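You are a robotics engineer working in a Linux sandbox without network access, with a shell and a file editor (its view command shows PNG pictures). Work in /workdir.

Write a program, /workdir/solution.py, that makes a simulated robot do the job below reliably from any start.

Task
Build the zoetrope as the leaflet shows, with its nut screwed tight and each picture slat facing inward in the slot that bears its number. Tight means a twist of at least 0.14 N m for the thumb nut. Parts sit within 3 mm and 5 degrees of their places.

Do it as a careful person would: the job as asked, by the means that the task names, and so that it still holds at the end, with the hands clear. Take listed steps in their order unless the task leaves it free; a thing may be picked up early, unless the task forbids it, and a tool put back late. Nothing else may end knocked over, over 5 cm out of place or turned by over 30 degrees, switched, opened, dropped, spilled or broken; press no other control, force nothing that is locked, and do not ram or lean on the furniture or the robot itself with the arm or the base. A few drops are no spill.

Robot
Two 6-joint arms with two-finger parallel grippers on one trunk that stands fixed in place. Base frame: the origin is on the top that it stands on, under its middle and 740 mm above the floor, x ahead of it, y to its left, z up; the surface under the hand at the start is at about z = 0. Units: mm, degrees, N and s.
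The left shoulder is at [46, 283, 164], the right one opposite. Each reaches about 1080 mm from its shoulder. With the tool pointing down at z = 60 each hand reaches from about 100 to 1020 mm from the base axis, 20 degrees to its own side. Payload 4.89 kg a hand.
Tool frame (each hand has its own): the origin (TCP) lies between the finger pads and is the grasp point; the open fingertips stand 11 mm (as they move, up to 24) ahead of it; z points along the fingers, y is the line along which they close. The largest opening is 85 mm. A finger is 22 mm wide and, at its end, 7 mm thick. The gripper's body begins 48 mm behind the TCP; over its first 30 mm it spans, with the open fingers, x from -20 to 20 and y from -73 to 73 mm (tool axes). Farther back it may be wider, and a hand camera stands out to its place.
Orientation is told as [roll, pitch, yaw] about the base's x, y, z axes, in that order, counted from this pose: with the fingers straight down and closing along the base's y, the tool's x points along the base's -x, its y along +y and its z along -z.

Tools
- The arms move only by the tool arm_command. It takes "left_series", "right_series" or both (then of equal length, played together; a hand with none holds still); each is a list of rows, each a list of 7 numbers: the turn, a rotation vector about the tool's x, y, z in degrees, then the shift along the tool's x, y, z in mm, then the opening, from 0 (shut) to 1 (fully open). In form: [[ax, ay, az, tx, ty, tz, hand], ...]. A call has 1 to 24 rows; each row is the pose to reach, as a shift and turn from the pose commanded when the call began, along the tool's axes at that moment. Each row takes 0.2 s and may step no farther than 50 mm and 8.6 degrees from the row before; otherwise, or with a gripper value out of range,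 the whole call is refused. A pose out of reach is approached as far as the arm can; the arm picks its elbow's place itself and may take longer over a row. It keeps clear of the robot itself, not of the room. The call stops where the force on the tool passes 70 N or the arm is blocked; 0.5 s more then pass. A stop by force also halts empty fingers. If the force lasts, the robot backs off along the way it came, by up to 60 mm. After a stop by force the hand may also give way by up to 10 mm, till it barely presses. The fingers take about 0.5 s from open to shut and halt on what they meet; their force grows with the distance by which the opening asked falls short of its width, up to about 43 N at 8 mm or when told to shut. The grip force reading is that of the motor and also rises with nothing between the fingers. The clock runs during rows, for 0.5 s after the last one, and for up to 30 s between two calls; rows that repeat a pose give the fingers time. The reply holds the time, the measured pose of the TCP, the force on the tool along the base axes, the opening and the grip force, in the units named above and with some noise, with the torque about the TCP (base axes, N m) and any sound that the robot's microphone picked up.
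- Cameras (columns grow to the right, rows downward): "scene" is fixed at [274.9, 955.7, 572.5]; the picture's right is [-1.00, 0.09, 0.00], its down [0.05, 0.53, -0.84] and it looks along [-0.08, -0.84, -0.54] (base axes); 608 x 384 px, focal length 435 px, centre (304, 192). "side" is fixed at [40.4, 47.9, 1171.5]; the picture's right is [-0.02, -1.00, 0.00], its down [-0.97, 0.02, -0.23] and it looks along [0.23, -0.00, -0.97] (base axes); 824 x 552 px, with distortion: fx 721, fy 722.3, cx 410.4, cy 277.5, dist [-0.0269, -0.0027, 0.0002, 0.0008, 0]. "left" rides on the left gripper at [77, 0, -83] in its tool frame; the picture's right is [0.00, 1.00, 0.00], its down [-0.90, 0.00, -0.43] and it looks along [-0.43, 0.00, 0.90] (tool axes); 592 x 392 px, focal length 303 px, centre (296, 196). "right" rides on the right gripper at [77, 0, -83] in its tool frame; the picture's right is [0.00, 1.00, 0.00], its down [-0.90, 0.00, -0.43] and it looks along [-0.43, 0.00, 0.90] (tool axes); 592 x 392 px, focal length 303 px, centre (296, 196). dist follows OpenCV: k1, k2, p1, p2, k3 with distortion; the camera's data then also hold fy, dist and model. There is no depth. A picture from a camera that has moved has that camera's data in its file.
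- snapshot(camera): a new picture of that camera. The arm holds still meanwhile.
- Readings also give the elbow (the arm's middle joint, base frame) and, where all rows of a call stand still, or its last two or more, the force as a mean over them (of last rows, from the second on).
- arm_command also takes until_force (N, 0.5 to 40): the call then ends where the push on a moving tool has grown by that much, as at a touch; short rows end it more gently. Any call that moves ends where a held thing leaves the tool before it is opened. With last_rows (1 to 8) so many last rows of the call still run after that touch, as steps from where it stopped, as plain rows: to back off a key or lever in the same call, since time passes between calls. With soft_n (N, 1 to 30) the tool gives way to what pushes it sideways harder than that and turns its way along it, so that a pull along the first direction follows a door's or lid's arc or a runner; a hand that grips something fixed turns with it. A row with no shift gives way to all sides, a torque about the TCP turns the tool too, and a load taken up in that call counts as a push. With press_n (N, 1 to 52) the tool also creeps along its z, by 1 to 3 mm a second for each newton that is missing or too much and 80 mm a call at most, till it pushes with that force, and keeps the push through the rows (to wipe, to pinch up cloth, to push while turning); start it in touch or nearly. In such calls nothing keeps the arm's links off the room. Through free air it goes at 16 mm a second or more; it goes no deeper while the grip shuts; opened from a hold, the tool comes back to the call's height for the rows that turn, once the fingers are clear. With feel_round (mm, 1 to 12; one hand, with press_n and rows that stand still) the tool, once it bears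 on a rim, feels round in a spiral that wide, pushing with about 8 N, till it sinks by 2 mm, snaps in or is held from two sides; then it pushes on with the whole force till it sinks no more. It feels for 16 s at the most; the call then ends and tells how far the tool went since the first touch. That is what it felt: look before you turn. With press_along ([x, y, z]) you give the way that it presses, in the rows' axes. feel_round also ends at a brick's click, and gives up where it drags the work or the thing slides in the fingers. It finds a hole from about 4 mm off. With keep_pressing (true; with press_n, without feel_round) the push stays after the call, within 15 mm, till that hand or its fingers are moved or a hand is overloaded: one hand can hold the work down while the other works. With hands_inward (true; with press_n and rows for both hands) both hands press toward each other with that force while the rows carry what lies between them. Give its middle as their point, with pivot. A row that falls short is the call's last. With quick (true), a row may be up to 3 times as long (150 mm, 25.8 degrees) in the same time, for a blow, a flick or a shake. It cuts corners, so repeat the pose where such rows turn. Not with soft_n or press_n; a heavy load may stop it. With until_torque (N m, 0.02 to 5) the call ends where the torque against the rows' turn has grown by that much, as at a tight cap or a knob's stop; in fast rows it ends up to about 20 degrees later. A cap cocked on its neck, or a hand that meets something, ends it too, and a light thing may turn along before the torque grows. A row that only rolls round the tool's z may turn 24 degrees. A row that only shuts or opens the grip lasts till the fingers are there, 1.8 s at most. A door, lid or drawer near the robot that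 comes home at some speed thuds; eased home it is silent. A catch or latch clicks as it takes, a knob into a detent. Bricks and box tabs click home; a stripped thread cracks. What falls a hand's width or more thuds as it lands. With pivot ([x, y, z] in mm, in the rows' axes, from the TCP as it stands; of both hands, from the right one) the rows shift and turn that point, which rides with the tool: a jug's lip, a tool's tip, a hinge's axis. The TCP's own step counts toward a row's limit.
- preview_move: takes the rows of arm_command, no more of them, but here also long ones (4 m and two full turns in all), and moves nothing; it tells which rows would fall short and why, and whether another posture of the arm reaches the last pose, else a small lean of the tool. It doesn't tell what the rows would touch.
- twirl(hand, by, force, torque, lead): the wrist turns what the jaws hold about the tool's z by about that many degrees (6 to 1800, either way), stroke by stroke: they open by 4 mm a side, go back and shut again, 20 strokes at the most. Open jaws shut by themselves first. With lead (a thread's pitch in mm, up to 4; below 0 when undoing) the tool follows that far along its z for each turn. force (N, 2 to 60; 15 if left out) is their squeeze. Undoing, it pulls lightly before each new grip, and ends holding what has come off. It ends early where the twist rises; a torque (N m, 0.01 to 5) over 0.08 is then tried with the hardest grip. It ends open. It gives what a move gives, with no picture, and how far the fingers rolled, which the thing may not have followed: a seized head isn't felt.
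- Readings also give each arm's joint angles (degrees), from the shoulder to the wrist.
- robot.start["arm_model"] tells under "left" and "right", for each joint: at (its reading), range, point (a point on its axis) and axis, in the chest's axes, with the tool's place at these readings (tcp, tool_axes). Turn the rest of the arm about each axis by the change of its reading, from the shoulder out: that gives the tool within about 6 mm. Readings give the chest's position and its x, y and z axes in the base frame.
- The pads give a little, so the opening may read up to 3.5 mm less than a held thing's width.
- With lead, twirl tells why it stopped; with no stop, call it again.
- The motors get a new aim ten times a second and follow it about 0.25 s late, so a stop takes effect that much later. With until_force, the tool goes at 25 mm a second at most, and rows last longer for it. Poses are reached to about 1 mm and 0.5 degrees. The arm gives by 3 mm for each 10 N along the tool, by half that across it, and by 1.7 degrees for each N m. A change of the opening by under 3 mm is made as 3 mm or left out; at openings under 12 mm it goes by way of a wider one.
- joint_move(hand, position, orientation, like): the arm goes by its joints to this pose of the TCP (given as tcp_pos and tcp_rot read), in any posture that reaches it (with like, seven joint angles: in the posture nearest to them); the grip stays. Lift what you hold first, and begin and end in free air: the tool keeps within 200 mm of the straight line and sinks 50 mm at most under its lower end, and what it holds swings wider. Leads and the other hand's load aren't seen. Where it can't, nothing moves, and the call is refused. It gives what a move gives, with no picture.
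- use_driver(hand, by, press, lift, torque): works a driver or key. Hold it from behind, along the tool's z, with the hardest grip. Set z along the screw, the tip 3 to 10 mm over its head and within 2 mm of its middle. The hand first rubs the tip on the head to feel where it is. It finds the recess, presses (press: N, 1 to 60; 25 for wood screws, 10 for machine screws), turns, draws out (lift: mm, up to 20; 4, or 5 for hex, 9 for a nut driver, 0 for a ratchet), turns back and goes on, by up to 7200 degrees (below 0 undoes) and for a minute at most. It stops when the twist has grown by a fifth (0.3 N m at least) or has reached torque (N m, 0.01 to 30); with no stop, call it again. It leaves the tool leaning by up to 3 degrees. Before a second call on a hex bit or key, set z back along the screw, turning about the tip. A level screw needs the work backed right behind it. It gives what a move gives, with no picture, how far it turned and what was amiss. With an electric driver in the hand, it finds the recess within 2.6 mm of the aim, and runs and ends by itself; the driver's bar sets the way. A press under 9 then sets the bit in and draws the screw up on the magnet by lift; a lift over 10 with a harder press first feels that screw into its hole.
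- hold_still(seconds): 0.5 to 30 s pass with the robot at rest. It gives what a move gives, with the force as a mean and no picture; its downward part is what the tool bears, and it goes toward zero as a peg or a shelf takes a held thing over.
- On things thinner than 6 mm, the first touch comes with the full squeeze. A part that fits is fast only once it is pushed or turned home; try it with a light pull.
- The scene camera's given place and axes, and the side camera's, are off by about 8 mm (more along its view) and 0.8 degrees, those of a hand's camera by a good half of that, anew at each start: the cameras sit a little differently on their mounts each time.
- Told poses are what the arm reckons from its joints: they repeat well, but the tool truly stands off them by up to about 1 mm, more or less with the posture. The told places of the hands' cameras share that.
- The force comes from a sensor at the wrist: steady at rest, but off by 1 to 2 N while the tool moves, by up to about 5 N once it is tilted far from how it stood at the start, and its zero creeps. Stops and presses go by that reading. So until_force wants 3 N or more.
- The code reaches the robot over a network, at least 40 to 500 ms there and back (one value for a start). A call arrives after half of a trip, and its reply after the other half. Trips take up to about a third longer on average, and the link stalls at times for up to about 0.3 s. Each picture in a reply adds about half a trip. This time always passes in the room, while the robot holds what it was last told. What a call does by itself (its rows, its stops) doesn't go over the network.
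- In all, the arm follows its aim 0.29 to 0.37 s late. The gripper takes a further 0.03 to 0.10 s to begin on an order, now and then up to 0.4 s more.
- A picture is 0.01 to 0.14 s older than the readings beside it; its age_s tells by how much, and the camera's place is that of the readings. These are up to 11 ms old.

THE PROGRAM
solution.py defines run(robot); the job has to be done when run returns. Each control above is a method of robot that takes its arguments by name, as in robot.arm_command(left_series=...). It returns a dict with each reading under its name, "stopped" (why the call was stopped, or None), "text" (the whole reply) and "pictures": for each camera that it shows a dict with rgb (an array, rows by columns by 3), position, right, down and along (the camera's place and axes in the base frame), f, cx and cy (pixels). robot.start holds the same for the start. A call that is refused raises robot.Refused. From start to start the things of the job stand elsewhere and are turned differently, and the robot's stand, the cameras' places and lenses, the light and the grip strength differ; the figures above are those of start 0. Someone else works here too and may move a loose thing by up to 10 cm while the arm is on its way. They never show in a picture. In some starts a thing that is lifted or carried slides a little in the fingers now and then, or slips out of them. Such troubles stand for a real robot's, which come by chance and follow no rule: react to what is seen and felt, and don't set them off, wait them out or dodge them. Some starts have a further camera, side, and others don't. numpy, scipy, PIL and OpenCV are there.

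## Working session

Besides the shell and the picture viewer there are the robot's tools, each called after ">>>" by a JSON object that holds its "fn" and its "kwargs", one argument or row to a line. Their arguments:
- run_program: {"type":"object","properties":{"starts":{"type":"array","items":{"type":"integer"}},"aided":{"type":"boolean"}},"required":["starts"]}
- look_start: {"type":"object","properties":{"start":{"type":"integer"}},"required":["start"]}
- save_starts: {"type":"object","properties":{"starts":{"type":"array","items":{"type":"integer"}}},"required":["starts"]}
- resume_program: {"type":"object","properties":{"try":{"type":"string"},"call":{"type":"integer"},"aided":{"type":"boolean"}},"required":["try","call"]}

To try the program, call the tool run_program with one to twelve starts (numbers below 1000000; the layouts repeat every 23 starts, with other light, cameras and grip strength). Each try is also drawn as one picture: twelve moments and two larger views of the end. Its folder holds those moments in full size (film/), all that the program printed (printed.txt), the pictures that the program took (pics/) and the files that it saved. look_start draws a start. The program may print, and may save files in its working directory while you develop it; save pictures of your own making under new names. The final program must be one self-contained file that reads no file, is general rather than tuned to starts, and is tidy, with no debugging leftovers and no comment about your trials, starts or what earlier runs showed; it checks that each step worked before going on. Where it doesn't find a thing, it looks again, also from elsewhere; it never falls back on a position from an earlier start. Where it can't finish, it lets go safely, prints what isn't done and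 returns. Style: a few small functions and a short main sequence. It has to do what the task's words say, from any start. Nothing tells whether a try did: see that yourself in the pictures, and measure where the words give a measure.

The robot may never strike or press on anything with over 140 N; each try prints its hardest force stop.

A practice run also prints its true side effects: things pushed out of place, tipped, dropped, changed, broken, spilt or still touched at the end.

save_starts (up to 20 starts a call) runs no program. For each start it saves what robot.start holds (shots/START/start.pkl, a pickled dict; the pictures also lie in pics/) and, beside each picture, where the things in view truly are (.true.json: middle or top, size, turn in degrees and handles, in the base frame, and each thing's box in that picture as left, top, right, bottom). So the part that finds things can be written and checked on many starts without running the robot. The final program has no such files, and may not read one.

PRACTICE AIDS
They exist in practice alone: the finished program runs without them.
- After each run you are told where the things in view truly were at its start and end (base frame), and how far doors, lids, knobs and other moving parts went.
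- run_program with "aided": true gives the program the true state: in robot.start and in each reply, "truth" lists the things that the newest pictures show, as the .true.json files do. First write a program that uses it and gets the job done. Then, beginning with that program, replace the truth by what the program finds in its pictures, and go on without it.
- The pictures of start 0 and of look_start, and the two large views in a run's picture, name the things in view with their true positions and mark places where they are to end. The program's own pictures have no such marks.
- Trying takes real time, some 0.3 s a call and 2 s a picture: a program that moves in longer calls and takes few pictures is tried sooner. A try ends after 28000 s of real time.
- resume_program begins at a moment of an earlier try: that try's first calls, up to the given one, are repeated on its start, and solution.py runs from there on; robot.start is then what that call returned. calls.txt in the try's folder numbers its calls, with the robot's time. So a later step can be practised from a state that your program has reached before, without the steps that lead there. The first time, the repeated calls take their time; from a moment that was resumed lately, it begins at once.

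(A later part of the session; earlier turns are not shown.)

```bash
cd /workdir && cat src/p3*.py src/p4*.py
```

```text
# ---------------------------------------------------------------- seeing

CAMERA = frame(76.84, 0, -83.14, 90, 0, -25.55)  # in the tool's frame
MOUNT_PLAY = np.array([5, 5, 7, .5, .5, .5])  # how far a camera may sit off, in its own axes
ON_TABLE = np.array([20, 20, 0, 10, 0, 0])  # how far a fit may move a thing: x, y, z, yaw, pitch, roll


class View:
    """A hand camera's picture in log colour, with a mask of what is hidden."""

    def __init__(self, hand, picture, screens):
        self.hand, self.focal = hand, picture["f"]
        self.centre = np.array([picture["cx"], picture["cy"]]) - .5
        axes = Rotation.from_matrix(np.transpose([picture[k] for k in ("right", "down", "along")])).as_matrix()
        self.tool = hand.tool()
        self.tool[:3, :3] = axes @ CAMERA[:3, :3].T
        self.image = np.log(cv2.GaussianBlur(picture["rgb"].astype(np.float32), (0, 0), .7) + 6)
        self.fingers = self.mask(placed(self.tool, fingers(hand.read("finger_gap"))))
        self.hidden = self.fingers | self.mask(screens)

    def unscreened(self):
        """The same picture, for what isn't behind the slats."""
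        view = copy(self)
        view.hidden = self.fingers
        return view

    def eye(self):
        return (self.tool @ CAMERA @ self.hand.mount)[:3, 3]

    def project(self, points, mount=None):
        local = carry(inv(self.tool @ CAMERA @ (self.hand.mount if mount is None else mount)), points)
        return self.focal * local[..., :2] / np.maximum(local[..., 2:], 5) + self.centre

    def mask(self, solids):
        mask = np.zeros(self.image.shape[:2], np.uint8)
        for solid in solids:
            cv2.fillConvexPoly(mask, cv2.convexHull(self.project(corners(solid)).round().astype(np.int32)), 1)
        mask[[0, -1]] = mask[:, [0, -1]] = 1
        return cv2.dilate(mask, np.ones((7, 7), np.uint8)) > 0

    def lookup(self, table, pixels):
        column, row = np.moveaxis(pixels.round().astype(int), -1, 0)
        return table[np.clip(row, 0, table.shape[0] - 1), np.clip(column, 0, table.shape[1] - 1)]

    def sample(self, pixels):
        return cv2.remap(self.image, pixels.astype(np.float32), None, cv2.INTER_LINEAR, borderMode=cv2.BORDER_REPLICATE)

    def colour(self, points):
        """The median log colour at those of the points that show, or None."""
        pixels = self.project(points)
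        shown = ~self.lookup(self.hidden, pixels)
        return np.median(self.lookup(self.image, pixels[shown]), 0) if shown.mean() > .5 else None


def outline(edges, eye):
    """The edges' points as seen from the eye: where a wall faces it, the foot of that wall."""
    facing = ((eye[..., None, :] - edges[:, :3]) * edges[:, 6:9]).sum(-1) > 0
    return edges[:, :3] - (facing * edges[:, 12])[..., None] * [0, 0, 1]


def scan(view, edges, base, shifts, width):
    """For each shift of the base frame, the share of the edges that the picture bears out."""
    edges = turned(edges, base)
    points = outline(edges, view.eye() - shifts) + shifts[:, None]
    inner, outer = (view.project(points + side * width * edges[:, 6:9]) for side in (-1, 1))
    shown = ~view.lookup(view.hidden, inner) & ~view.lookup(view.hidden, outer)
    step = ((view.lookup(view.image, outer) - view.lookup(view.image, inner)) * edges[:, 9:12]).sum(-1)
    return (np.clip(step, -.5, 1) * shown).sum(1) / np.maximum(shown.sum(1), .5 * len(edges))


def search(view, edges, base, span, step, yaws=(0,), allowed=None):
    """The best matching frame within a span (x, y) of the base frame, and its score."""
    axes = [np.arange(-reach, reach + .1, step) for reach in span]
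    shifts = np.array(np.meshgrid(*axes, [0])).reshape(3, -1).T
    if allowed:
        shifts = shifts[allowed(shifts + base[:3, 3])]
    best = -1, base
    for yaw in yaws:
        for part in np.array_split(shifts, len(shifts) // 2000 + 1) if len(shifts) else ():
            scores = scan(view, edges, base @ frame(yaw=yaw), part, max(1.5, .9 * step))
            if scores.max() > best[0]:
                best = scores.max(), frame(*part[scores.argmax()]) @ base @ frame(yaw=yaw)
    return best


def match(view, edges, matrix, reach):
    """Pairs each visible model point with the clearest fitting edge within reach (pixels) along its normal."""
    points = outline(edges, carry(inv(matrix), view.eye()))
    pixels, ahead, beyond = (view.project(carry(matrix, points + shift)) for shift in (0, edges[:, 3:6], edges[:, 6:9]))
    along = (ahead - pixels) / norm(ahead - pixels, axis=1, keepdims=True)
    normal = along[:, ::-1] * [-1, 1]
    normal *= np.sign(((beyond - pixels) * normal).sum(1, keepdims=True))
    offsets = np.arange(-reach - 1, reach + 1.1, .25)
    across = pixels[:, None] + offsets[:, None] * normal[:, None]
    profile = sum(view.sample(across + side * along[:, None]) for side in (-1, 0, 1)) / 3
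    slope = ((profile[:, 8:] - profile[:, :-8]) * edges[:, None, 9:12]).sum(-1)
    peak = np.clip(slope.argmax(1), 1, slope.shape[1] - 2)
    before, top, after = (slope[np.arange(len(peak)), peak + k] for k in (-1, 0, 1))
    offset = offsets[4:][peak] + .125 * (before - after) / np.minimum(before - 2 * top + after, -1e-6)
    shown = ~view.lookup(view.hidden, pixels)
    good = shown & (top > .25) & (top >= before) & (top >= after)
    return points[good], (pixels + offset[:, None] * normal)[good], normal[good], shown.sum()


def fit(views, edges, start, freedom, reach=6, tune=False):
    """Moves a model from its start until it lies on edges within reach (pixels); with tune, the camera's mount too.

    Returns the frame and the share of the visible model points that lie on an edge.
    """
    hand = views[0].hand
    scale = np.r_[freedom, MOUNT_PLAY * tune]
    free = np.flatnonzero(scale)
    state = np.zeros(12)

    def misses(state, pairs):
        matrix, mount = start @ frame(*state[:6]), frame(*state[6:]) if tune else hand.mount
        return np.concatenate([((view.project(carry(matrix, points), mount) - pixels) * normals).sum(1)
                               for view, (points, pixels, normals, _) in zip(views, pairs)])

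    for reach in [r for r in (20, 14, 10, 6, 4, 2.5, 2) if r <= reach]:
        if tune:
            hand.mount = frame(*state[6:])
        pairs = [match(view, edges, start @ frame(*state[:6]), reach) for view in views]
        for _ in range(4):
            miss = misses(state, pairs)
            slopes = np.transpose([(misses(state + .01 * np.eye(12)[k], pairs) - miss) / .01 for k in free])
            weighted = slopes.T / (1 + (miss / (reach / 4)) ** 2)
            prior = scale[free] ** -2.0
            state[free] -= np.linalg.solve(weighted @ slopes + np.diag(prior), weighted @ miss + prior * state[free])
    if tune:
        hand.mount = frame(*state[6:])
    shown = max(sum(pair[3] for pair in pairs), .3 * len(edges) * len(views))
    return start @ frame(*state[:6]), (np.abs(misses(state, pairs)) < 1).sum() / shown


def unlikeness(colour):
    """How far a log colour, taken against cream, is from each number's colour."""
    difference = colour - COLOURS
    return norm(difference - .7 * difference.mean(1, keepdims=True), axis=1)


def number_drum(view, drum):
    """Turns the drum's frame by whole slots until each disc has its number's colour."""
    cream = view.colour(carry(drum, ring(36, 6, DARK)[:, :3]))
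    discs = [view.colour(carry(drum @ slot(n, 57.25), ring(10, 0, DARK, 16)[:, :3])) for n in range(1, 13)]
    costs = np.r_[0, np.full(11, .6)]  # on scant evidence the numbering stays
    for k, colour in enumerate(discs):
        if colour is not None and cream is not None:
            costs += np.roll(np.minimum(unlikeness(colour - cream), .6), -k)
    return drum @ frame(yaw=30 * costs.argmin())


def band_colour(view, slat):
    def patch(ys, zs):
        return view.colour(carry(slat, np.array([(-2, y, z) for y in ys for z in zs])))
    band, cream = (patch((-14, -12, 12, 14), zs) for zs in (range(70, 91, 4), range(48, 63, 3)))
    return None if band is None or cream is None else band - cream


def fingers(gap):
    half = gap / 2
    tip = finger_tip(gap)
    return [box((-x, x), (side * inner, side * outer), z) for side in (-1, 1) for x, inner, outer, z in (
        (11, half, half + 8, (tip - 38, tip)), (11, half, half + 15, (tip - 45, tip - 18)),
        (18, half, half + 24, (-48, tip - 38)), (18, half, half / 2 + 48, (-48, tip / 2 - 44)))]


def finger_tip(gap):
    """How far ahead of the TCP the fingertips stand at that opening."""
    return np.sqrt(57 ** 2 - (gap / 2 - 7) ** 2) - 33.2


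# ---------------------------------------------------------------- moving

def waypoints(start, poses, step, turn):
    """Poses along straight lines, no more than step (mm) and turn (degrees) apart."""
    path = []
    for pose in poses:
        change = pose - start
        count = int(max(1, np.ceil(norm(change[:3]) / step), np.ceil(np.abs(change[3:]).sum() / turn)))
        path += [start + change * (k + 1) / count for k in range(count)]
        start = pose
    return path


class Hand:
    """One arm with its gripper and camera. Both hands share the newest readings."""

    def __init__(self, robot, side, readings):
        self.robot, self.side, self.readings = robot, side, readings
        self.sign = 1 if side == "left" else -1
        self.base = np.array([60, 420 * self.sign, 164])
        self.rest = np.array([520, 350, 380, 0, 0, 0] if side == "left" else [450, -300, 380, 0, 0, 0], float)
        self.mount, self.calibrated = np.eye(4), False  # how the camera sits off its usual place
        self.gap = 85  # the opening asked for
        self.load = self.grip = None  # what it holds, and that thing's frame in the tool's

    def read(self, name):
        return self.readings[f"{self.side}_{name}"]

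    def pose(self):
        """The measured pose; its yaw counts whole turns as the last joint does."""
        roll, pitch, yaw = self.read("tcp_rot")
        joints = self.read("joint angles")
        turned_to = self.sign * (joints[6] - joints[0])
        return np.array([*self.read("tcp_pos"), turned_to + wrap(yaw - turned_to), pitch, roll])

    def tool(self):
        return tool_frame(self.pose())

    def heading(self, tool):
        """Where the arm points, seen from above, with the tool in that frame."""
        x, y, _ = carry(tool, np.array([0, 0, -242])) - self.base
        return np.degrees(np.arctan2(y, x) + self.sign * np.arcsin(127 / max(np.hypot(x, y), 127)))

    def pose_for(self, tool):
        """The pose of a tool frame, with the yaw that the last joint can take."""
        yaw, pitch, roll = Rotation.from_matrix((tool @ DOWN)[:3, :3]).as_euler("ZYX", degrees=True)
        heading = self.heading(tool)
        return np.array([*tool[:3, 3], heading + wrap(yaw - heading), pitch, roll])

    def twist(self, pose):
        return abs(pose[3] - self.heading(tool_frame(pose)))

    def width(self):
        """The widest that the fingers will stand on the next move."""
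        return max(self.gap, self.read("finger_gap"))

    def solids(self, pose, gap):
        tool = tool_frame(pose)
        shoulder = frame(*self.base, self.heading(tool) - 90 * self.sign, 90)
        return placed(tool, fingers(gap) + HAND_BODY), placed(shoulder, [SHOULDER])

    def rows(self, origin, path):
        rows = [np.zeros(7)]
        for pose in path:
            step = inv(tool_frame(origin)) @ tool_frame(pose)
            turn = Rotation.from_matrix(step[:3, :3]).as_rotvec(degrees=True)
            if norm(turn - rows[-1][:3]) > 180:  # the same turn, counted on past half a turn
                turn -= 360 * turn / norm(turn)
            rows.append(np.r_[turn, step[:3, 3], self.gap / 85])
        return {f"{self.side}_series": [row.tolist() for row in rows[1:]]}

    def call(self, control, **arguments):
        reply = getattr(self.robot, control)(**arguments)
        self.readings.update(reply)
        return reply["stopped"]

    def reaches(self, poses):
        rows = self.rows(self.pose(), waypoints(self.pose(), poses, 400, 80))
        return "every row is in reach" in self.robot.preview_move(**rows)["text"]

    def move(self, *poses, step=45):
        """Through free air, a step (mm) to a row; anything else is trouble."""
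        origin = self.pose()
        path = waypoints(origin, poses, step, 8.4)
        for part in (path[first:first + 20] for first in range(0, len(path), 20)):
            stopped = self.call("arm_command", **self.rows(origin, part))
            origin = part[-1]
            self.check_load()
            if stopped:
                raise Trouble(f"the {self.side} arm stopped: {stopped}")
        if np.abs(self.pose() - poses[-1]).max() > 5:
            raise Trouble(f"the {self.side} arm fell short of its aim")

    def feel(self, pose, force, step=10):
        """Slowly toward a pose; True if it touched something on the way."""
        stopped = self.call("arm_command", **self.rows(self.pose(), waypoints(self.pose(), [pose], step, 4)), until_force=force)
        note("feel", self.side, self.pose() - pose, self.read("ft_force"), stopped)
        self.check_load()
        return bool(stopped)

    def stay(self, **manner):
        return self.call("arm_command", **self.rows(self.pose(), [self.pose()] * 3), **manner)

    def set_gap(self, gap):
        self.gap = gap
        self.stay()

    def release(self, gap):
        self.load = self.grip = None
        self.set_gap(gap)

    def holds(self, name):
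        return abs(self.read("finger_gap") - GRIPS[kind_of(name)].width) < 2.5

    def check_load(self):
        if self.load and not self.holds(self.load):
            name, self.load = self.load, None
            raise Trouble(f"the {kind_of(name)} slipped out of the fingers")
```

```bash
cd /workdir && cat src/p5*.py
```

```text
# ---------------------------------------------------------------- the bench: where things are, and how to get there

Grip = namedtuple("Grip", "width opening")  # the fingers' gap when they hold it, and when they pass it
GRIPS = {"collar": Grip(35, 52), "nut": Grip(29.5, 44), "drum": Grip(27.5, 48), "hoop": Grip(16.5, 40),
         "slat": Grip(4, 20), "foot": Grip(47.5, 66)}
ROUGH = dict(EDGES, foot=EDGES["foot"][::3], drum=DRUM_OUTLINE, hoop=EDGES["hoop"][::2])
LOOKOUTS = {"left": [(420, 300, 380, 0, 25), (330, 90, 330, 0, 25), (360, 330, 350, -70, 20), (300, 60, 300, -150, 10)],
            "right": [(420, -170, 380, 0, 25), (330, 50, 330, 0, 25), (360, -280, 350, 70, 20), (300, 0, 300, 150, 10)]}


class Bench:
    def __init__(self, robot):
        self.robot = robot
        readings = dict(robot.start)
        self.hands = self.left, self.right = [Hand(robot, side, readings) for side in ("left", "right")]
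        self.things = {}  # name: frame; of a thing in a hand, where it was taken from
        self.built = []  # the parts that are put together

    def put(self, name, matrix):
        """Notes where a thing is; what is built moves as one."""
        if name in self.built:
            shift = matrix @ inv(self.things[name])
            self.things.update({part: shift @ self.things[part] for part in self.built})
        self.things[name] = matrix

    def holder(self, name):
        return next((hand for hand in self.hands if hand.load == name), None)

    def standing(self, ignore=()):
        return [(kind_of(name), matrix) for name, matrix in self.things.items() if name not in ignore and not self.holder(name)]

    def clearance(self, hand, poses, gap, ignore=()):
        """The least room that the hand, its load and the arm's shoulder have at these poses."""
        things = np.vstack([[9999, 0, 0]] + [carry(matrix, SURFACE[kind]) for kind, matrix in self.standing(ignore)])
        everything = np.vstack([things, FIXTURES])
        least = np.inf
        for pose in poses:
            body, shoulder = hand.solids(pose, gap)
            body += placed(tool_frame(pose) @ hand.grip, SOLID[kind_of(hand.load)]) if hand.load else []
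            near = np.vstack([[9999, 0, 0], everything[norm(everything - pose[:3], axis=1) < 260]])
            least = min(least, distance(shoulder[0], things), *(distance(solid, near) for solid in body))
        return least

    def route(self, hand, target):
        """Up, across and down: the lowest way with room to spare, or None."""
        start, best = hand.pose(), None
        for lift in range(0, 300, 25):
            height = max(start[2], target[2]) + lift
            ends = [raised(pose, height - pose[2]) for pose in (start, target)]
            room = self.clearance(hand, [ends[0]] + waypoints(ends[0], ends[1:], 20, 15), hand.width())
            if best is None or room > best[0] + 3:
                best = room, ends
            if room > 22 or height > 330:
                break
        if best[0] > 3:
            return [end for end, pose in zip(best[1], (start, target)) if end[2] > pose[2] + 1] + [target]

    def go(self, hand, target):
        way = self.route(hand, target)
        if way is None:
            raise Trouble(f"there is no clear way for the {hand.side} hand")
        hand.move(*way)

    def park(self, hand):
        if norm(hand.pose()[:3] - hand.rest[:3]) > 10:
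            self.go(hand, np.r_[hand.rest[:4], hand.pose()[4:] if hand.load else (0, 0)])

    def make_way(self, hand):
        self.park(self.right if hand is self.left else self.left)

    def travel(self, hand, target):
        self.make_way(hand)
        self.go(hand, target)

    def choose(self, options, room, what):
        """The cheapest of (cost, hand, poses, ...) that has room and is in reach; tight ones count as dearer."""
        queue = [(option[0], k, None, option) for k, option in enumerate(options)
                 if all(option[1].twist(pose) < 166 for pose in option[2])]
        heapq.heapify(queue)
        while queue:
            cost, k, space, option = heapq.heappop(queue)
            hand, poses = option[1:3]
            if space is None:
                space = room(*option[1:])
                if space > 2:
                    heapq.heappush(queue, (cost + 3 * max(0, 12 - space), k, space, option))
                continue
            self.make_way(hand)
            if self.route(hand, raised(poses[0], 100)) and hand.reaches([raised(poses[0], 100), *poses]):
                note("chose", what, hand.side, poses[0], "cost", cost, "room", space)
                return option[1:]
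            note("unreachable", hand.side, poses)
        raise Trouble(f"there is no way to {what}")

    def look(self, hand):
        picture = self.robot.snapshot(camera=hand.side)["pictures"][hand.side]
        return View(hand, picture, [placed(matrix, SOLID[kind])[0] for kind, matrix in self.standing() if kind == "slat"])

    def look_from(self, hand, poses):
        """A picture from the first of these poses that will do."""
        options = [(5 * k, hand, [hand.pose_for(tool_frame(pose))]) for k, pose in enumerate(poses)]
        _, (pose,) = self.choose(options, lambda hand, poses: self.clearance(hand, poses, hand.width()), "get a view")
        self.travel(hand, pose)
        return self.look(hand)

    def measure(self, view, name, span=40):
        """Updates a thing's frame from a picture, if it shows near where it was; tells whether it did."""
        kind, found = kind_of(name), self.things[name]
        if kind == "slat":
            found, support = fit([view.unscreened()], slat_edges(name), found, [5, 5, 0, 0, 0, 0])
        else:
            found = search(view, ROUGH[kind], found, (span, span), 3)[1]
            found = search(view, ROUGH[kind], found, (3, 3), 1)[1]
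            if kind == "drum":
                found = number_drum(view, search(view, EDGES[kind], found, (2, 2), 2, range(-14, 16, 2))[1])
            freedom = [20, 20, 0 if view.hand.calibrated else 10, 10 * (kind == "drum"), 0, 0]
            found, support = fit([view], EDGES[kind], found, freedom, 6 if view.hand.calibrated else 20)
            found[2, 3] = self.things[name][2, 3]
        note("measure", name, view.hand.side, found, "support", support, "moved", apart(found, self.things[name]))
        if support > .4:
            self.put(name, found)
        return support > .4

    def spot(self, view, name):
        """Looks for a thing all over the table in one picture; tells whether it is there."""
        kind, built = kind_of(name), name in self.built
        taken = [(matrix, SOLID[other][0]) for other, matrix in self.standing(self.built if built else [name])
                 if other in ("drum", "rack", "foot")]

        def allowed(points):
            free = (points[:, 0] < 520) & (np.abs(points[:, 1]) < 680)
            for matrix, (_, half, radius) in taken:
                local = np.abs(carry(inv(matrix), points)[:, :2])
                free &= norm(local, axis=1) > radius if radius else (local > half[:2]).any(1)
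            return free & (np.sign(points[:, 1] - 85) == view.hand.sign if kind == "rack" else True)

        step = {"collar": 3, "nut": 4, "rack": 6}.get(kind, 5)
        middle = frame(290, view.eye()[1], self.things[name][2, 3] if built else 0)
        score, found = search(view, ROUGH[kind], middle, (250, 420), step, range(-20, 21, 5) if kind == "rack" else (0,), allowed)
        note("spot", name, view.hand.side, found, score)
        if score > {"collar": .72, "nut": .8}.get(kind, .6):
            self.put(name, found)
            return True
        return False

    def find(self, name, hands):
        """Looks for a thing from one lookout after another."""
        if kind_of(name) == "slat":
            raise Trouble(f"slat {name} is not in its rack")
        for poses in zip(*(LOOKOUTS[hand.side] for hand in hands)):
            for hand, pose in zip(hands, poses):
                if self.spot(self.look_from(hand, [np.r_[pose, 0]]), name):
                    return
        raise Trouble(f"the {name} is nowhere to be seen")

    def nearest_hands(self, name, loads=()):
        """The hands that are free or hold one of these loads, the one on the thing's side first."""
        side = self.things[name][1, 3] - 40
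        return sorted((hand for hand in self.hands if hand.load in (None, *loads)), key=lambda hand: -hand.sign * side)

    def inspect(self, hand, name, viewpoints):
        """Measures a thing from close by, searching for it if it is no longer there; returns the picture."""
        for _ in range(3):
            before = self.things[name]
            view = self.look_from(hand, viewpoints(before))
            if not self.measure(view, name):
                self.find(name, sorted(self.nearest_hands(name, ["nut"]), key=lambda other: other is not hand))
            elif apart(before, self.things[name]) < 25:
                return view
        raise Trouble(f"the {name} can't be made out")
```

```bash
cd /workdir && cat src/p6*.py src/p7*.py
```

```text
# ---------------------------------------------------------------- getting to know the cameras and the parts

def above(height, yaw, aside=0):
    """Viewpoints over a thing: about that yaw first, then others."""
    return lambda thing: [np.r_[carry(frame(*thing[:2, 3], height, yaw + turn), np.array([0, aside, 0])), yaw + turn, 0, 0]
                          for turn in (0, 25, -25, 60, -60, 120, -120)]


def calibrate(bench, hand, name, height):
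    """Finds how the hand's camera sits, by seeing one thing from all round and from two heights."""
    for _ in range(3):
        middle = hand.heading(bench.things[name] @ frame(z=height) @ DOWN)
        views, places = [], []
        for turn, lift, aside in ((-110, 0, 0), (0, 0, 0), (110, 0, 0), (55, 130, -110), (-55, 130, 110)):
            views.append(bench.inspect(hand, name, above(height + lift, middle + turn, aside)))
            places.append(bench.things[name])
        start = places[1].copy()
        start[:3, 3] = np.mean([place[:3, 3] for place in places[:3]], 0)
        found, support = fit(views, EDGES[name], start, ON_TABLE * [1, 1, 1, name == "drum", 1, 1], 20, tune=True)
        each = [fit([view], EDGES[name], found, [5, 5, 0, 0, 0, 0])[0] for view in views]
        note("calibrate", hand.side, name, found, hand.mount, support, [apart(place, found) for place in each])
        if support > .6 and max(apart(place, found) for place in each) < 1.5:
            hand.calibrated = True
            return bench.put(name, found)
    raise Trouble(f"the {hand.side} camera's views of the {name} don't agree")


def read_rack(bench, hand):
    """The frame and band colour of each slat in the hand's rack."""
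    name = f"{hand.side} rack"
    rack, yaw = bench.things[name], yaw_of(bench.things[name])
    views = [bench.look_from(hand, [np.r_[carry(rack, np.array([x, -hand.sign * y, 165])), yaw, 0, 0] for y in ys]).unscreened()
             for x, ys in ((-95, (25, 50, 0)), (5, (0, 10)))]
    rack = search(views[0], RACK_FRONT, rack, (30, 10), 2, (-3, -1.5, 0, 1.5, 3))[1]
    rack, support = fit(views, RACK_FRONT, rack, ON_TABLE)
    slats = [rack @ place for place in RACK_SLOTS]
    colours = [band_colour(views[k > 1], slat) for k, slat in enumerate(slats)]
    note("rack", rack, support)
    if support < .3 or any(colour is None for colour in colours):
        raise Trouble(f"the slats in the {name} can't be read")
    bench.put(name, rack)
    return list(zip(slats, colours))


def survey(bench):
    bench.things.clear()
    for hand in bench.hands:
        hand.move(np.r_[hand.pose()[:2], 380, hand.pose()[3:]])
    for hand, names in ((bench.right, ("right rack", "hoop")), (bench.left, ("left rack", "drum", "foot", "collar", "nut"))):
        view = bench.look_from(hand, [np.r_[LOOKOUTS[hand.side][0], 0]])
        for name in names:
            if not bench.spot(view, name):
                bench.find(name, [hand] if "rack" in name else bench.hands)
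        bench.things.update({n: bench.things[names[0]] @ place for n, place in enumerate(RACK_SLOTS, 4 - 3 * hand.sign)})
    slats = []
    for hand in bench.hands:
        calibrate(bench, hand, "foot", 150)
        slats += read_rack(bench, hand)
    costs = np.array([unlikeness(colour) for _, colour in slats])
    for k, index in zip(*linear_sum_assignment(costs)):
        if costs[k, index] > .6:
            raise Trouble("a slat's colour fits no number")
        bench.put(int(index) + 1, slats[k][0])
    bench.built.append("foot")


# ---------------------------------------------------------------- picking up

def grasps(name):
    """(cost, the tool's frame in the thing's) for the ways to take hold of it."""
    def tool(z, pitch=0, back=0):
        return frame(z=z, pitch=pitch) @ frame(z=back) @ DOWN

    kind, turns = kind_of(name), range(0, 360, 15)
    if kind == "slat":
        return [(abs(pitch), frame(yaw=yaw) @ frame(z=72) @ tool(0, pitch, 15)) for yaw in (90, -90) for pitch in (0, 10, 20, -10, 30)]
    if kind == "drum":
        return [(abs(pitch - 30) / 2, frame(yaw=yaw) @ frame(pitch / 6) @ tool(z, pitch))
                for yaw in turns for pitch, z in ((15, 33), (25, 33), (35, 33), (45, 32))]
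    if kind == "hoop":
        return [(0, frame(yaw=yaw) @ frame(88.5, yaw=side) @ tool(25.5)) for yaw in turns for side in (90, -90)]
    return [(3 * abs(pitch), frame(yaw=yaw) @ frame(pitch / 3.5) @ tool(27 if pitch else 24.5, pitch))
            for yaw in turns for pitch in (0, 15, -15, 30, -30)]


def plan_grasp(bench, name, hands, target=None):
    """The hand and the grasp for a thing; with a target, one that also serves to put it there."""
    thing, opening = bench.things[name], GRIPS[kind_of(name)].opening
    options = []
    for rank, hand in enumerate(hands):
        for cost, grasp in grasps(name):
            poses = [hand.pose_for(place @ grasp) for place in (thing, target) if place is not None]
            options.append((cost + 40 * rank + hand.twist(poses[0]) / 15, hand, poses, grasp))

    def room(hand, poses, grasp):
        return bench.clearance(hand, [raised(pose, lift) for pose in poses for lift in (0, 15, 35, 60, 100)], opening, [name])

    hand, _, grasp = bench.choose(options, room, f"take the {kind_of(name)}")
    hand.gap = opening
    return hand, grasp


def viewpoints(hand, name, grasp):
    """From where to measure a thing that is about to be taken."""
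    if kind_of(name) == "slat":
        return lambda slat: [hand.pose_for(slat @ frame(x, y, z) @ DOWN)
                             for x, z in ((-10, 145), (5, 160), (20, 190)) for y in (0, -35, 35, -70, 70)]
    return lambda thing: [raised(hand.pose_for(thing @ grasp), lift) for lift in (90, 120, 160, 200)]


def reach_for(bench, hand, name, pose):
    """Brings the open fingers down on both sides of a thing."""
    bench.travel(hand, raised(pose, 50))
    hand.move(raised(pose, 38 if kind_of(name) == "slat" else 26))
    if hand.feel(pose, 8) and hand.pose()[2] > pose[2] + 3:
        raise Trouble(f"the fingers met something on their way to the {kind_of(name)}")


def take(bench, name, hands=None, target=None):
    """Picks a thing up, unless it is held already, and returns the hand that holds it."""
    if bench.holder(name):
        return bench.holder(name)
    kind = kind_of(name)
    for _ in range(3):
        planned = bench.things[name]
        hand, grasp = plan_grasp(bench, name, hands or bench.nearest_hands(name), target)
        bench.inspect(hand, name, viewpoints(hand, name, grasp))
        if apart(planned, bench.things[name]) < 8 and abs(wrap(yaw_of(planned) - yaw_of(bench.things[name]))) < 5:
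            break
    else:
        raise Trouble(f"the {kind} doesn't stay in its place")
    reach_for(bench, hand, name, hand.pose_for(bench.things[name] @ grasp))
    hand.set_gap(0)
    note("closed", name, hand.read("finger_gap"), hand.read("grasp_force"))
    if not hand.holds(name):
        hand.release(GRIPS[kind].opening)
        raise Trouble(f"the fingers missed the {kind}")
    # The fingers centre the thing along their line; across it, it lies as it was found.
    hand.load, hand.grip = name, inv(grasp)
    hand.grip[[0, 2], 3] = (inv(hand.tool()) @ bench.things[name])[[0, 2], 3]
    note("pic", bench.look(hand) and "closed")
    hand.move(raised(hand.pose(), 55))
    note("pic", bench.look(hand) and "lifted")
    return hand


def check_grip(hand, view):
    """Measures anew how the drum or the hoop lies in the fingers."""
    view = view.unscreened()
    freedom = [5, 5, 5, 5 * (hand.load == "drum"), 5, 5]
    found, support = fit([view], EDGES[hand.load], view.tool @ hand.grip, freedom, 14)
    note("grip", hand.load, hand.grip, "seen", inv(view.tool) @ found, support)
    if support > .35:
        hand.grip = inv(view.tool) @ found


# ---------------------------------------------------------------- putting in place

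SPINDLE_TIP, COLLAR_SEAT, DRUM_SEAT, NUT_START, HOOP_SEAT, SLOT_DEPTH = 100, 50, 64, 98, 149, 14
ROUND_PROBES = [(0, 0)] + [(r * np.cos(a), r * np.sin(a)) for r, n in ((1.6, 6), (3.2, 10)) for a in np.arange(n) * 2 * np.pi / n]
SLOT_PROBES = [(0, 0), (1.5, 0), (-1.5, 0), (0, 0), (0, 2), (0, -2), (1.5, 2), (-1.5, 2), (1.5, -2), (-1.5, -2)]


def on_spindle(bench, height):
    return frame(*bench.things["foot"][:2, 3], height)


def bring(bench, hand, target, lift, shun=()):
    """Carries a round part to a height over its place, turned as suits the arm and with the fingers away from some slats.

    Returns that turn.
    """
    turns = [frame(yaw=yaw) for yaw in range(0, 360, 15)]
    options = [(abs(pose[3] - hand.pose()[3]) / 10 + hand.twist(pose) / 20, hand, [pose], turn)
               for turn in turns for pose in [hand.pose_for(target @ turn @ inv(hand.grip))]
               if all(norm(pose[:2] - bench.things[number][:2, 3]) > 36 for number in shun)]
    _, (pose,), turn = bench.choose(
        options, lambda hand, poses, _: bench.clearance(hand, [poses[0], raised(poses[0], lift)], GRIPS[hand.load].opening, bench.built),
        f"put the {hand.load} on")
    bench.travel(hand, raised(pose, lift))
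    return turn


def confirm(bench, hand, name):
    """Measures the foot or the drum from where the hand is, and has it searched for if it is gone; returns the picture."""
    view = bench.look(hand)
    if not bench.measure(view, name, 9):
        looker = bench.nearest_hands(name, ["nut"])[0]
        bench.inspect(looker, name, above(280, 0))
        raise Trouble(f"the {name} was not where it had been")
    return view


def lower(hand, target, rim, probes, force):
    """Lowers the load into its place; where it stands on the rim, that far up, tries beside it."""
    sunk = max(rim - 12, 7)  # a load that has slid in the fingers meets both rim and seat early
    for x, y in probes:
        pose = hand.pose_for(target @ frame(x, y) @ inv(hand.grip))
        hand.move(raised(pose, max(rim + 3, hand.pose()[2] - pose[2] - 5)))
        hand.feel(pose, force)
        short = hand.pose()[2] - pose[2]
        if 5 < rim - short < sunk:
            hand.feel(raised(hand.pose(), -short), 3 * force)
            short = hand.pose()[2] - pose[2]
        note("lower", hand.load, (x, y), "short", short)
        if rim - short > sunk:
            return
        rim = max(rim, short)
        hand.move(raised(hand.pose(), rim - short + 4))
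    raise Trouble(f"the {kind_of(hand.load)} won't go into its place")


def let_go(bench, hand, place, lift=45):
    name = hand.load
    hand.release(GRIPS[kind_of(name)].opening)
    bench.put(name, place)
    hand.move(raised(hand.pose(), lift))


def build_in(bench, hand, place, lift=45):
    name = hand.load
    try:
        let_go(bench, hand, place, lift)
    finally:
        bench.built.append(name)


def set_down(bench, hand):
    """Puts a slat back where it stood, and a round part on the table where there is room."""
    name = hand.load
    if kind_of(name) == "slat":
        place = bench.things[name]
        bench.travel(hand, raised(hand.pose_for(place @ inv(hand.grip)), 40))
        lower(hand, place, SLOT_DEPTH, SLOT_PROBES, 3)
    else:
        options = [(np.hypot(x - 300, y + 150 * (name == "nut")) / 10, hand, [hand.pose_for(place @ inv(hand.grip))], place)
                   for x in range(160, 430, 20) for y in range(-460, 620, 20)
                   for place in [frame(x, y, 0, yaw_of(hand.tool() @ hand.grip) - hand.pose()[3])]]
        _, (pose,), place = bench.choose(
            options, lambda hand, poses, _: bench.clearance(hand, [poses[0], raised(poses[0], 50)], GRIPS[name].opening) - 10,
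            f"put the {name} down")
        bench.travel(hand, raised(pose, 25))
        hand.feel(pose, 5)
    let_go(bench, hand, place)


# ---------------------------------------------------------------- the leaflet's steps

def thread_on(bench, hand, seat, turn):
    """Lowers the collar or the drum over the spindle until it rests on its seat, and lets go."""
    target = on_spindle(bench, seat) @ turn
    lower(hand, target, SPINDLE_TIP - seat, ROUND_PROBES, 5)
    if not hand.feel(raised(hand.pose(), -4), 5) and not hand.feel(raised(hand.pose(), -8), 5):
        raise Trouble(f"the {hand.load} finds no seat")
    return target


def mount_collar(bench):
    hand = take(bench, "collar", [bench.left, bench.right])
    turn = bring(bench, hand, on_spindle(bench, COLLAR_SEAT), 65)
    confirm(bench, hand, "foot")
    target = thread_on(bench, hand, COLLAR_SEAT, turn)
    confirm(bench, hand, "foot")
    if apart(target, on_spindle(bench, COLLAR_SEAT)) > 4:
        raise Trouble("the collar is beside the spindle")
    build_in(bench, hand, on_spindle(bench, COLLAR_SEAT), 70)


def hold_nut(bench):
    """Gets the nut into the right hand, square to the fingers."""
    for _ in range(3):
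        hand = take(bench, "nut", [hand for hand in (bench.right, bench.left) if not hand.load])
        if hand is bench.right and abs(hand.grip[2, 2]) > .995:
            return hand
        set_down(bench, hand)
    raise Trouble("the nut can't be taken squarely")


def mount_drum(bench):
    bench.inspect(bench.nearest_hands("drum", ["nut"])[0], "foot", above(150, 0))
    hand = take(bench, "drum", [bench.left])
    turn = bring(bench, hand, on_spindle(bench, DRUM_SEAT), 55)
    check_grip(hand, bench.look(hand))
    build_in(bench, hand, thread_on(bench, hand, DRUM_SEAT, turn), 70)


def start_nut(bench):
    """Sets the nut on the spindle's tip so that it has found the thread."""
    hand = hold_nut(bench)
    turn = bring(bench, hand, on_spindle(bench, NUT_START), 25)
    confirm(bench, hand, "drum")
    for x, y in ROUND_PROBES[:7]:
        pose = hand.pose_for(on_spindle(bench, NUT_START) @ turn @ frame(x, y) @ inv(hand.grip))
        hand.move(raised(pose, 14))
        if not hand.feel(raised(pose, -6), 4):
            raise Trouble("the nut misses the spindle")
        felt = hand.stay(press_n=8, feel_round=3)
        note("nut felt", (x, y), hand.pose() - pose)
        if "two sides" in str(felt):
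            hand.load = None
            bench.put("nut", hand.tool() @ hand.grip)
            return bench.built.append("nut")
        hand.move(raised(hand.pose(), 10))
        confirm(bench, hand, "drum")
    raise Trouble("the nut doesn't find the thread")


def tighten_nut(bench):
    hand = bench.right
    start = hand.pose_for(bench.things["nut"] @ inv(hand.grip))
    if hand.pose()[2] > start[2] + 5:
        hand.set_gap(GRIPS["nut"].opening)
        reach_for(bench, hand, "nut", start)
    for _ in range(7):
        stopped = hand.call("twirl", hand=hand.side, by=720, lead=1.25, force=20, torque=.2)
        note("twirl", hand.pose() - start, stopped)
        if "torque asked for" in str(stopped) and abs(hand.readings["fingers rolled"]) < 20:
            hand.set_gap(GRIPS["nut"].opening)
            return hand.move(raised(hand.pose(), 50))
    raise Trouble("the nut doesn't get tight")


def tune_cameras(bench):
    for hand in bench.hands:
        calibrate(bench, hand, "drum", 180)


def set_slat(bench, number):
    hand = take(bench, number, target=bench.things["drum"] @ slot(number))
    bench.travel(hand, raised(hand.pose_for(bench.things["drum"] @ slot(number) @ inv(hand.grip)), SLOT_DEPTH + 25))
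    confirm(bench, hand, "drum")
    target = bench.things["drum"] @ slot(number)
    try:
        lower(hand, target, SLOT_DEPTH, SLOT_PROBES, 3)
    except Trouble:
        if hand.load:  # it may have turned in the fingers, and is best taken anew
            set_down(bench, hand)
        raise
    build_in(bench, hand, target)


def overhead_views(bench, hand):
    """Two pictures straight down the drum's axis, between the open fingers."""
    hand.gap, views = 85, []
    for turn in (-45, 45):
        eye = on_spindle(bench, 345)
        yaw = hand.heading(eye @ DOWN) + turn
        tools = [eye @ frame(yaw=yaw + more, pitch=25) @ DOWN @ frame(*-CAMERA[:3, 3]) for more in (0, 20, -20, 180)]
        views.append(bench.look_from(hand, [hand.pose_for(tool) for tool in tools]))
    return views


def seen_leans(view, slat, number):
    """The leans (degrees outward) at which the slat's band has an edge in the picture."""
    edges = band_edge(against_cream(number), 20)
    fits = [fit([view], edges, slat @ frame(pitch=lean), [0, 0, 0, 0, 5, 0], 4) for lean in (-4, -2, 0, 2, 4)]
    return [np.degrees((inv(slat) @ found)[0, 2]) for found, support in fits if support > .6]


def slat_leans(bench, views):
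    """Checks that each slat shows its picture in its own slot; tells by how many degrees each leans outward."""
    seen = {number: [] for number in range(1, 13)}
    for view in views:
        bench.measure(view, "drum", 9)
        for number in seen:
            seen[number] += seen_leans(view.unscreened(), bench.things[number], number)
    for number in seen:
        if not seen[number]:
            raise Trouble(f"slat {number} doesn't show in its slot")
    note("leans", [min(leans) for leans in seen.values()])
    return {number: min(leans) for number, leans in seen.items()}  # any greater one is the band's upper edge


def push_upright(bench, number, side):
    """Eases a slat's top back with one finger's pad; side is 1 if it leans outward and -1 if inward."""
    hand, grasp = plan_grasp(bench, number, bench.nearest_hands("drum"))
    hand.gap = 30
    top = bench.things[number] @ frame(z=22)
    reach_for(bench, hand, number, hand.pose_for(top @ grasp))
    play = (hand.read("finger_gap") - GRIPS["slat"].width) / 2
    near, upright, clear = (hand.pose_for(top @ frame(side * (room - play)) @ grasp) for room in (9, .3, 4))
    hand.move(near)
    hand.move(upright, upright, upright, step=1.5)
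    note("push", number, side, side * (inv(top) @ hand.tool() @ inv(grasp))[0, 3] + play, hand.side)
    hand.move(clear, raised(clear, 30))


def straighten_slats(bench):
    """A slat can tip in the play of its slot, and then stands in the hoop's way. Returns those that still lean."""
    for done in range(12):
        leans = slat_leans(bench, overhead_views(bench, bench.nearest_hands("drum")[0]))
        leaning = [number for number, lean in leans.items() if not -1.8 < lean < 1.1]
        if max(leans.values()) < 1.1 and len(leaning) <= done // 2 or done == 11:
            return leaning
        for number in leaning:
            push_upright(bench, number, np.sign(leans[number]))


def mount_hoop(bench):
    if bench.things["hoop"][2, 3] > DRUM_SEAT:
        take(bench, "hoop")
    leaning = straighten_slats(bench)
    hand = take(bench, "hoop")
    turn = bring(bench, hand, on_spindle(bench, HOOP_SEAT), 35, leaning)
    check_grip(hand, confirm(bench, hand, "drum"))
    grip, seat = hand.grip, on_spindle(bench, HOOP_SEAT) @ turn
    pose = hand.pose_for(seat @ inv(grip))
    hand.move(raised(pose, 22))
    hand.feel(pose, 3, step=1.2)
    check_grip(hand, bench.look(hand))
    note("hoop", hand.tool() @ hand.grip, seat)
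    if apart(hand.tool() @ hand.grip, seat) > 4 or tilt_of(inv(grip) @ hand.grip) > 3:
        raise Trouble("the hoop doesn't go over the slats")
    let_go(bench, hand, seat)
    see_hoop(bench, overhead_views(bench, hand))


def see_hoop(bench, views):
    """Checks that the hoop sits on the slats; tells how far it lies off their middle."""
    views, seat = [view.unscreened() for view in views], on_spindle(bench, HOOP_SEAT)
    hoop, support = fit(views, EDGES["hoop"], seat, [5, 5, 5, 0, 0, 0], 14)
    note("hoop seen", hoop, seat, support)
    if support < .4 or hoop[2, 3] > HOOP_SEAT + 3.5 or apart(hoop, seat) > 7:
        bench.put("hoop", fit(views, EDGES["hoop"], seat, [5, 5, 5, 0, 3, 3], 20)[0])
        raise Trouble("the hoop doesn't sit on the slats")
    return (hoop - seat)[:2, 3]


def squeeze(bench, number):
    """One finger reaches under the hoop and pushes a slat upright, while the other keeps the hoop in its place."""
    def pose(hand, turn, gap, slack=.5):
        hoop_edge = bench.things[number] @ frame(11 + slack, 0, 99, pitch=-20)
        return hand.pose_for(hoop_edge @ frame(-gap / 2, 0, finger_tip(gap) - 14, turn) @ DOWN)

    options = [(40 * rank + hand.twist(start) / 15, hand, [start], turn) for rank, hand in enumerate(bench.nearest_hands("drum"))
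               for turn in (90, -90) for start in [pose(hand, turn, 42, 6)]]
    hand, (start,), turn = bench.choose(
        options, lambda hand, poses, _: bench.clearance(hand, [poses[0], raised(poses[0], 30)], 42), f"reach slat {number}")
    hand.gap = 42
    reach_for(bench, hand, number, start)
    for gap in np.linspace(34, 18.3, 6):
        hand.gap = gap
        hand.move(pose(hand, turn, gap))
        note("squeeze", number, hand.gap, hand.read("finger_gap"), hand.pose() - pose(hand, turn, hand.gap), hand.read("ft_force"))
    hand.set_gap(40)
    hand.move(raised(hand.pose(), 50))


def true_up(bench):
    """Under the hoop a slat can only lean inward; the hoop itself may lie a little off the middle."""
    for limit in (1.5, 1.5, 2, 2, 2.5, 2.5, 3):
        views = overhead_views(bench, bench.nearest_hands("drum")[0])
        leaning = [number for number, lean in slat_leans(bench, views).items() if lean < -limit]
        shift = see_hoop(bench, views)
        if not leaning and norm(shift) < limit:
            return
        for number in leaning or [max(range(1, 13), key=lambda number: bench.things[number][:2, 0] @ shift)]:
            squeeze(bench, number)
    raise Trouble("the slats don't stay upright")
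# ---------------------------------------------------------------- the job

STEPS = [("finding the parts", survey), ("the collar", mount_collar),
         ("taking the nut before the drum overhangs it", hold_nut), ("the drum", mount_drum),
         ("starting the nut", start_nut), ("tightening the nut", tighten_nut), ("tuning the cameras", tune_cameras),
         *((f"slat {number}", partial(set_slat, number=number)) for number in (10, 11, 12, 1, 2, 3, 4, 5, 6, 7, 8, 9)),
         ("the hoop", mount_hoop), ("standing the slats upright", true_up)]


def back_off(bench):
    for hand in bench.hands:
        if hand.pose()[2] < 220:
            hand.feel(raised(hand.pose(), 40), 20)


def attempt(bench, step, tries=5):
    """Runs a step, anew after each trouble; returns the last trouble if it never works."""
    reason = None
    for _ in range(tries):
        try:
            if reason:
                back_off(bench)
            step(bench)
            return None
        except (Trouble, bench.robot.Refused) as trouble:
            note("TROUBLE", trouble, print(trouble), [bench.look(hand) and 0 for hand in bench.hands])
            reason = trouble
    return reason


def clear_hands(bench):
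    for hand in bench.hands:
        if hand.load:
            set_down(bench, hand)
    for hand in bench.hands:
        bench.park(hand)


def run(robot):
    bench = Bench(robot)
    for done, (what, step) in enumerate(STEPS):
        note("STEP", what)
        reason = attempt(bench, step)
        if reason:
            print(f"Stopped because {reason}. Not done:", ", ".join(what for what, _ in STEPS[done:]))
            break
    if attempt(bench, clear_hands):
        print("The hands could not be cleared.")
```

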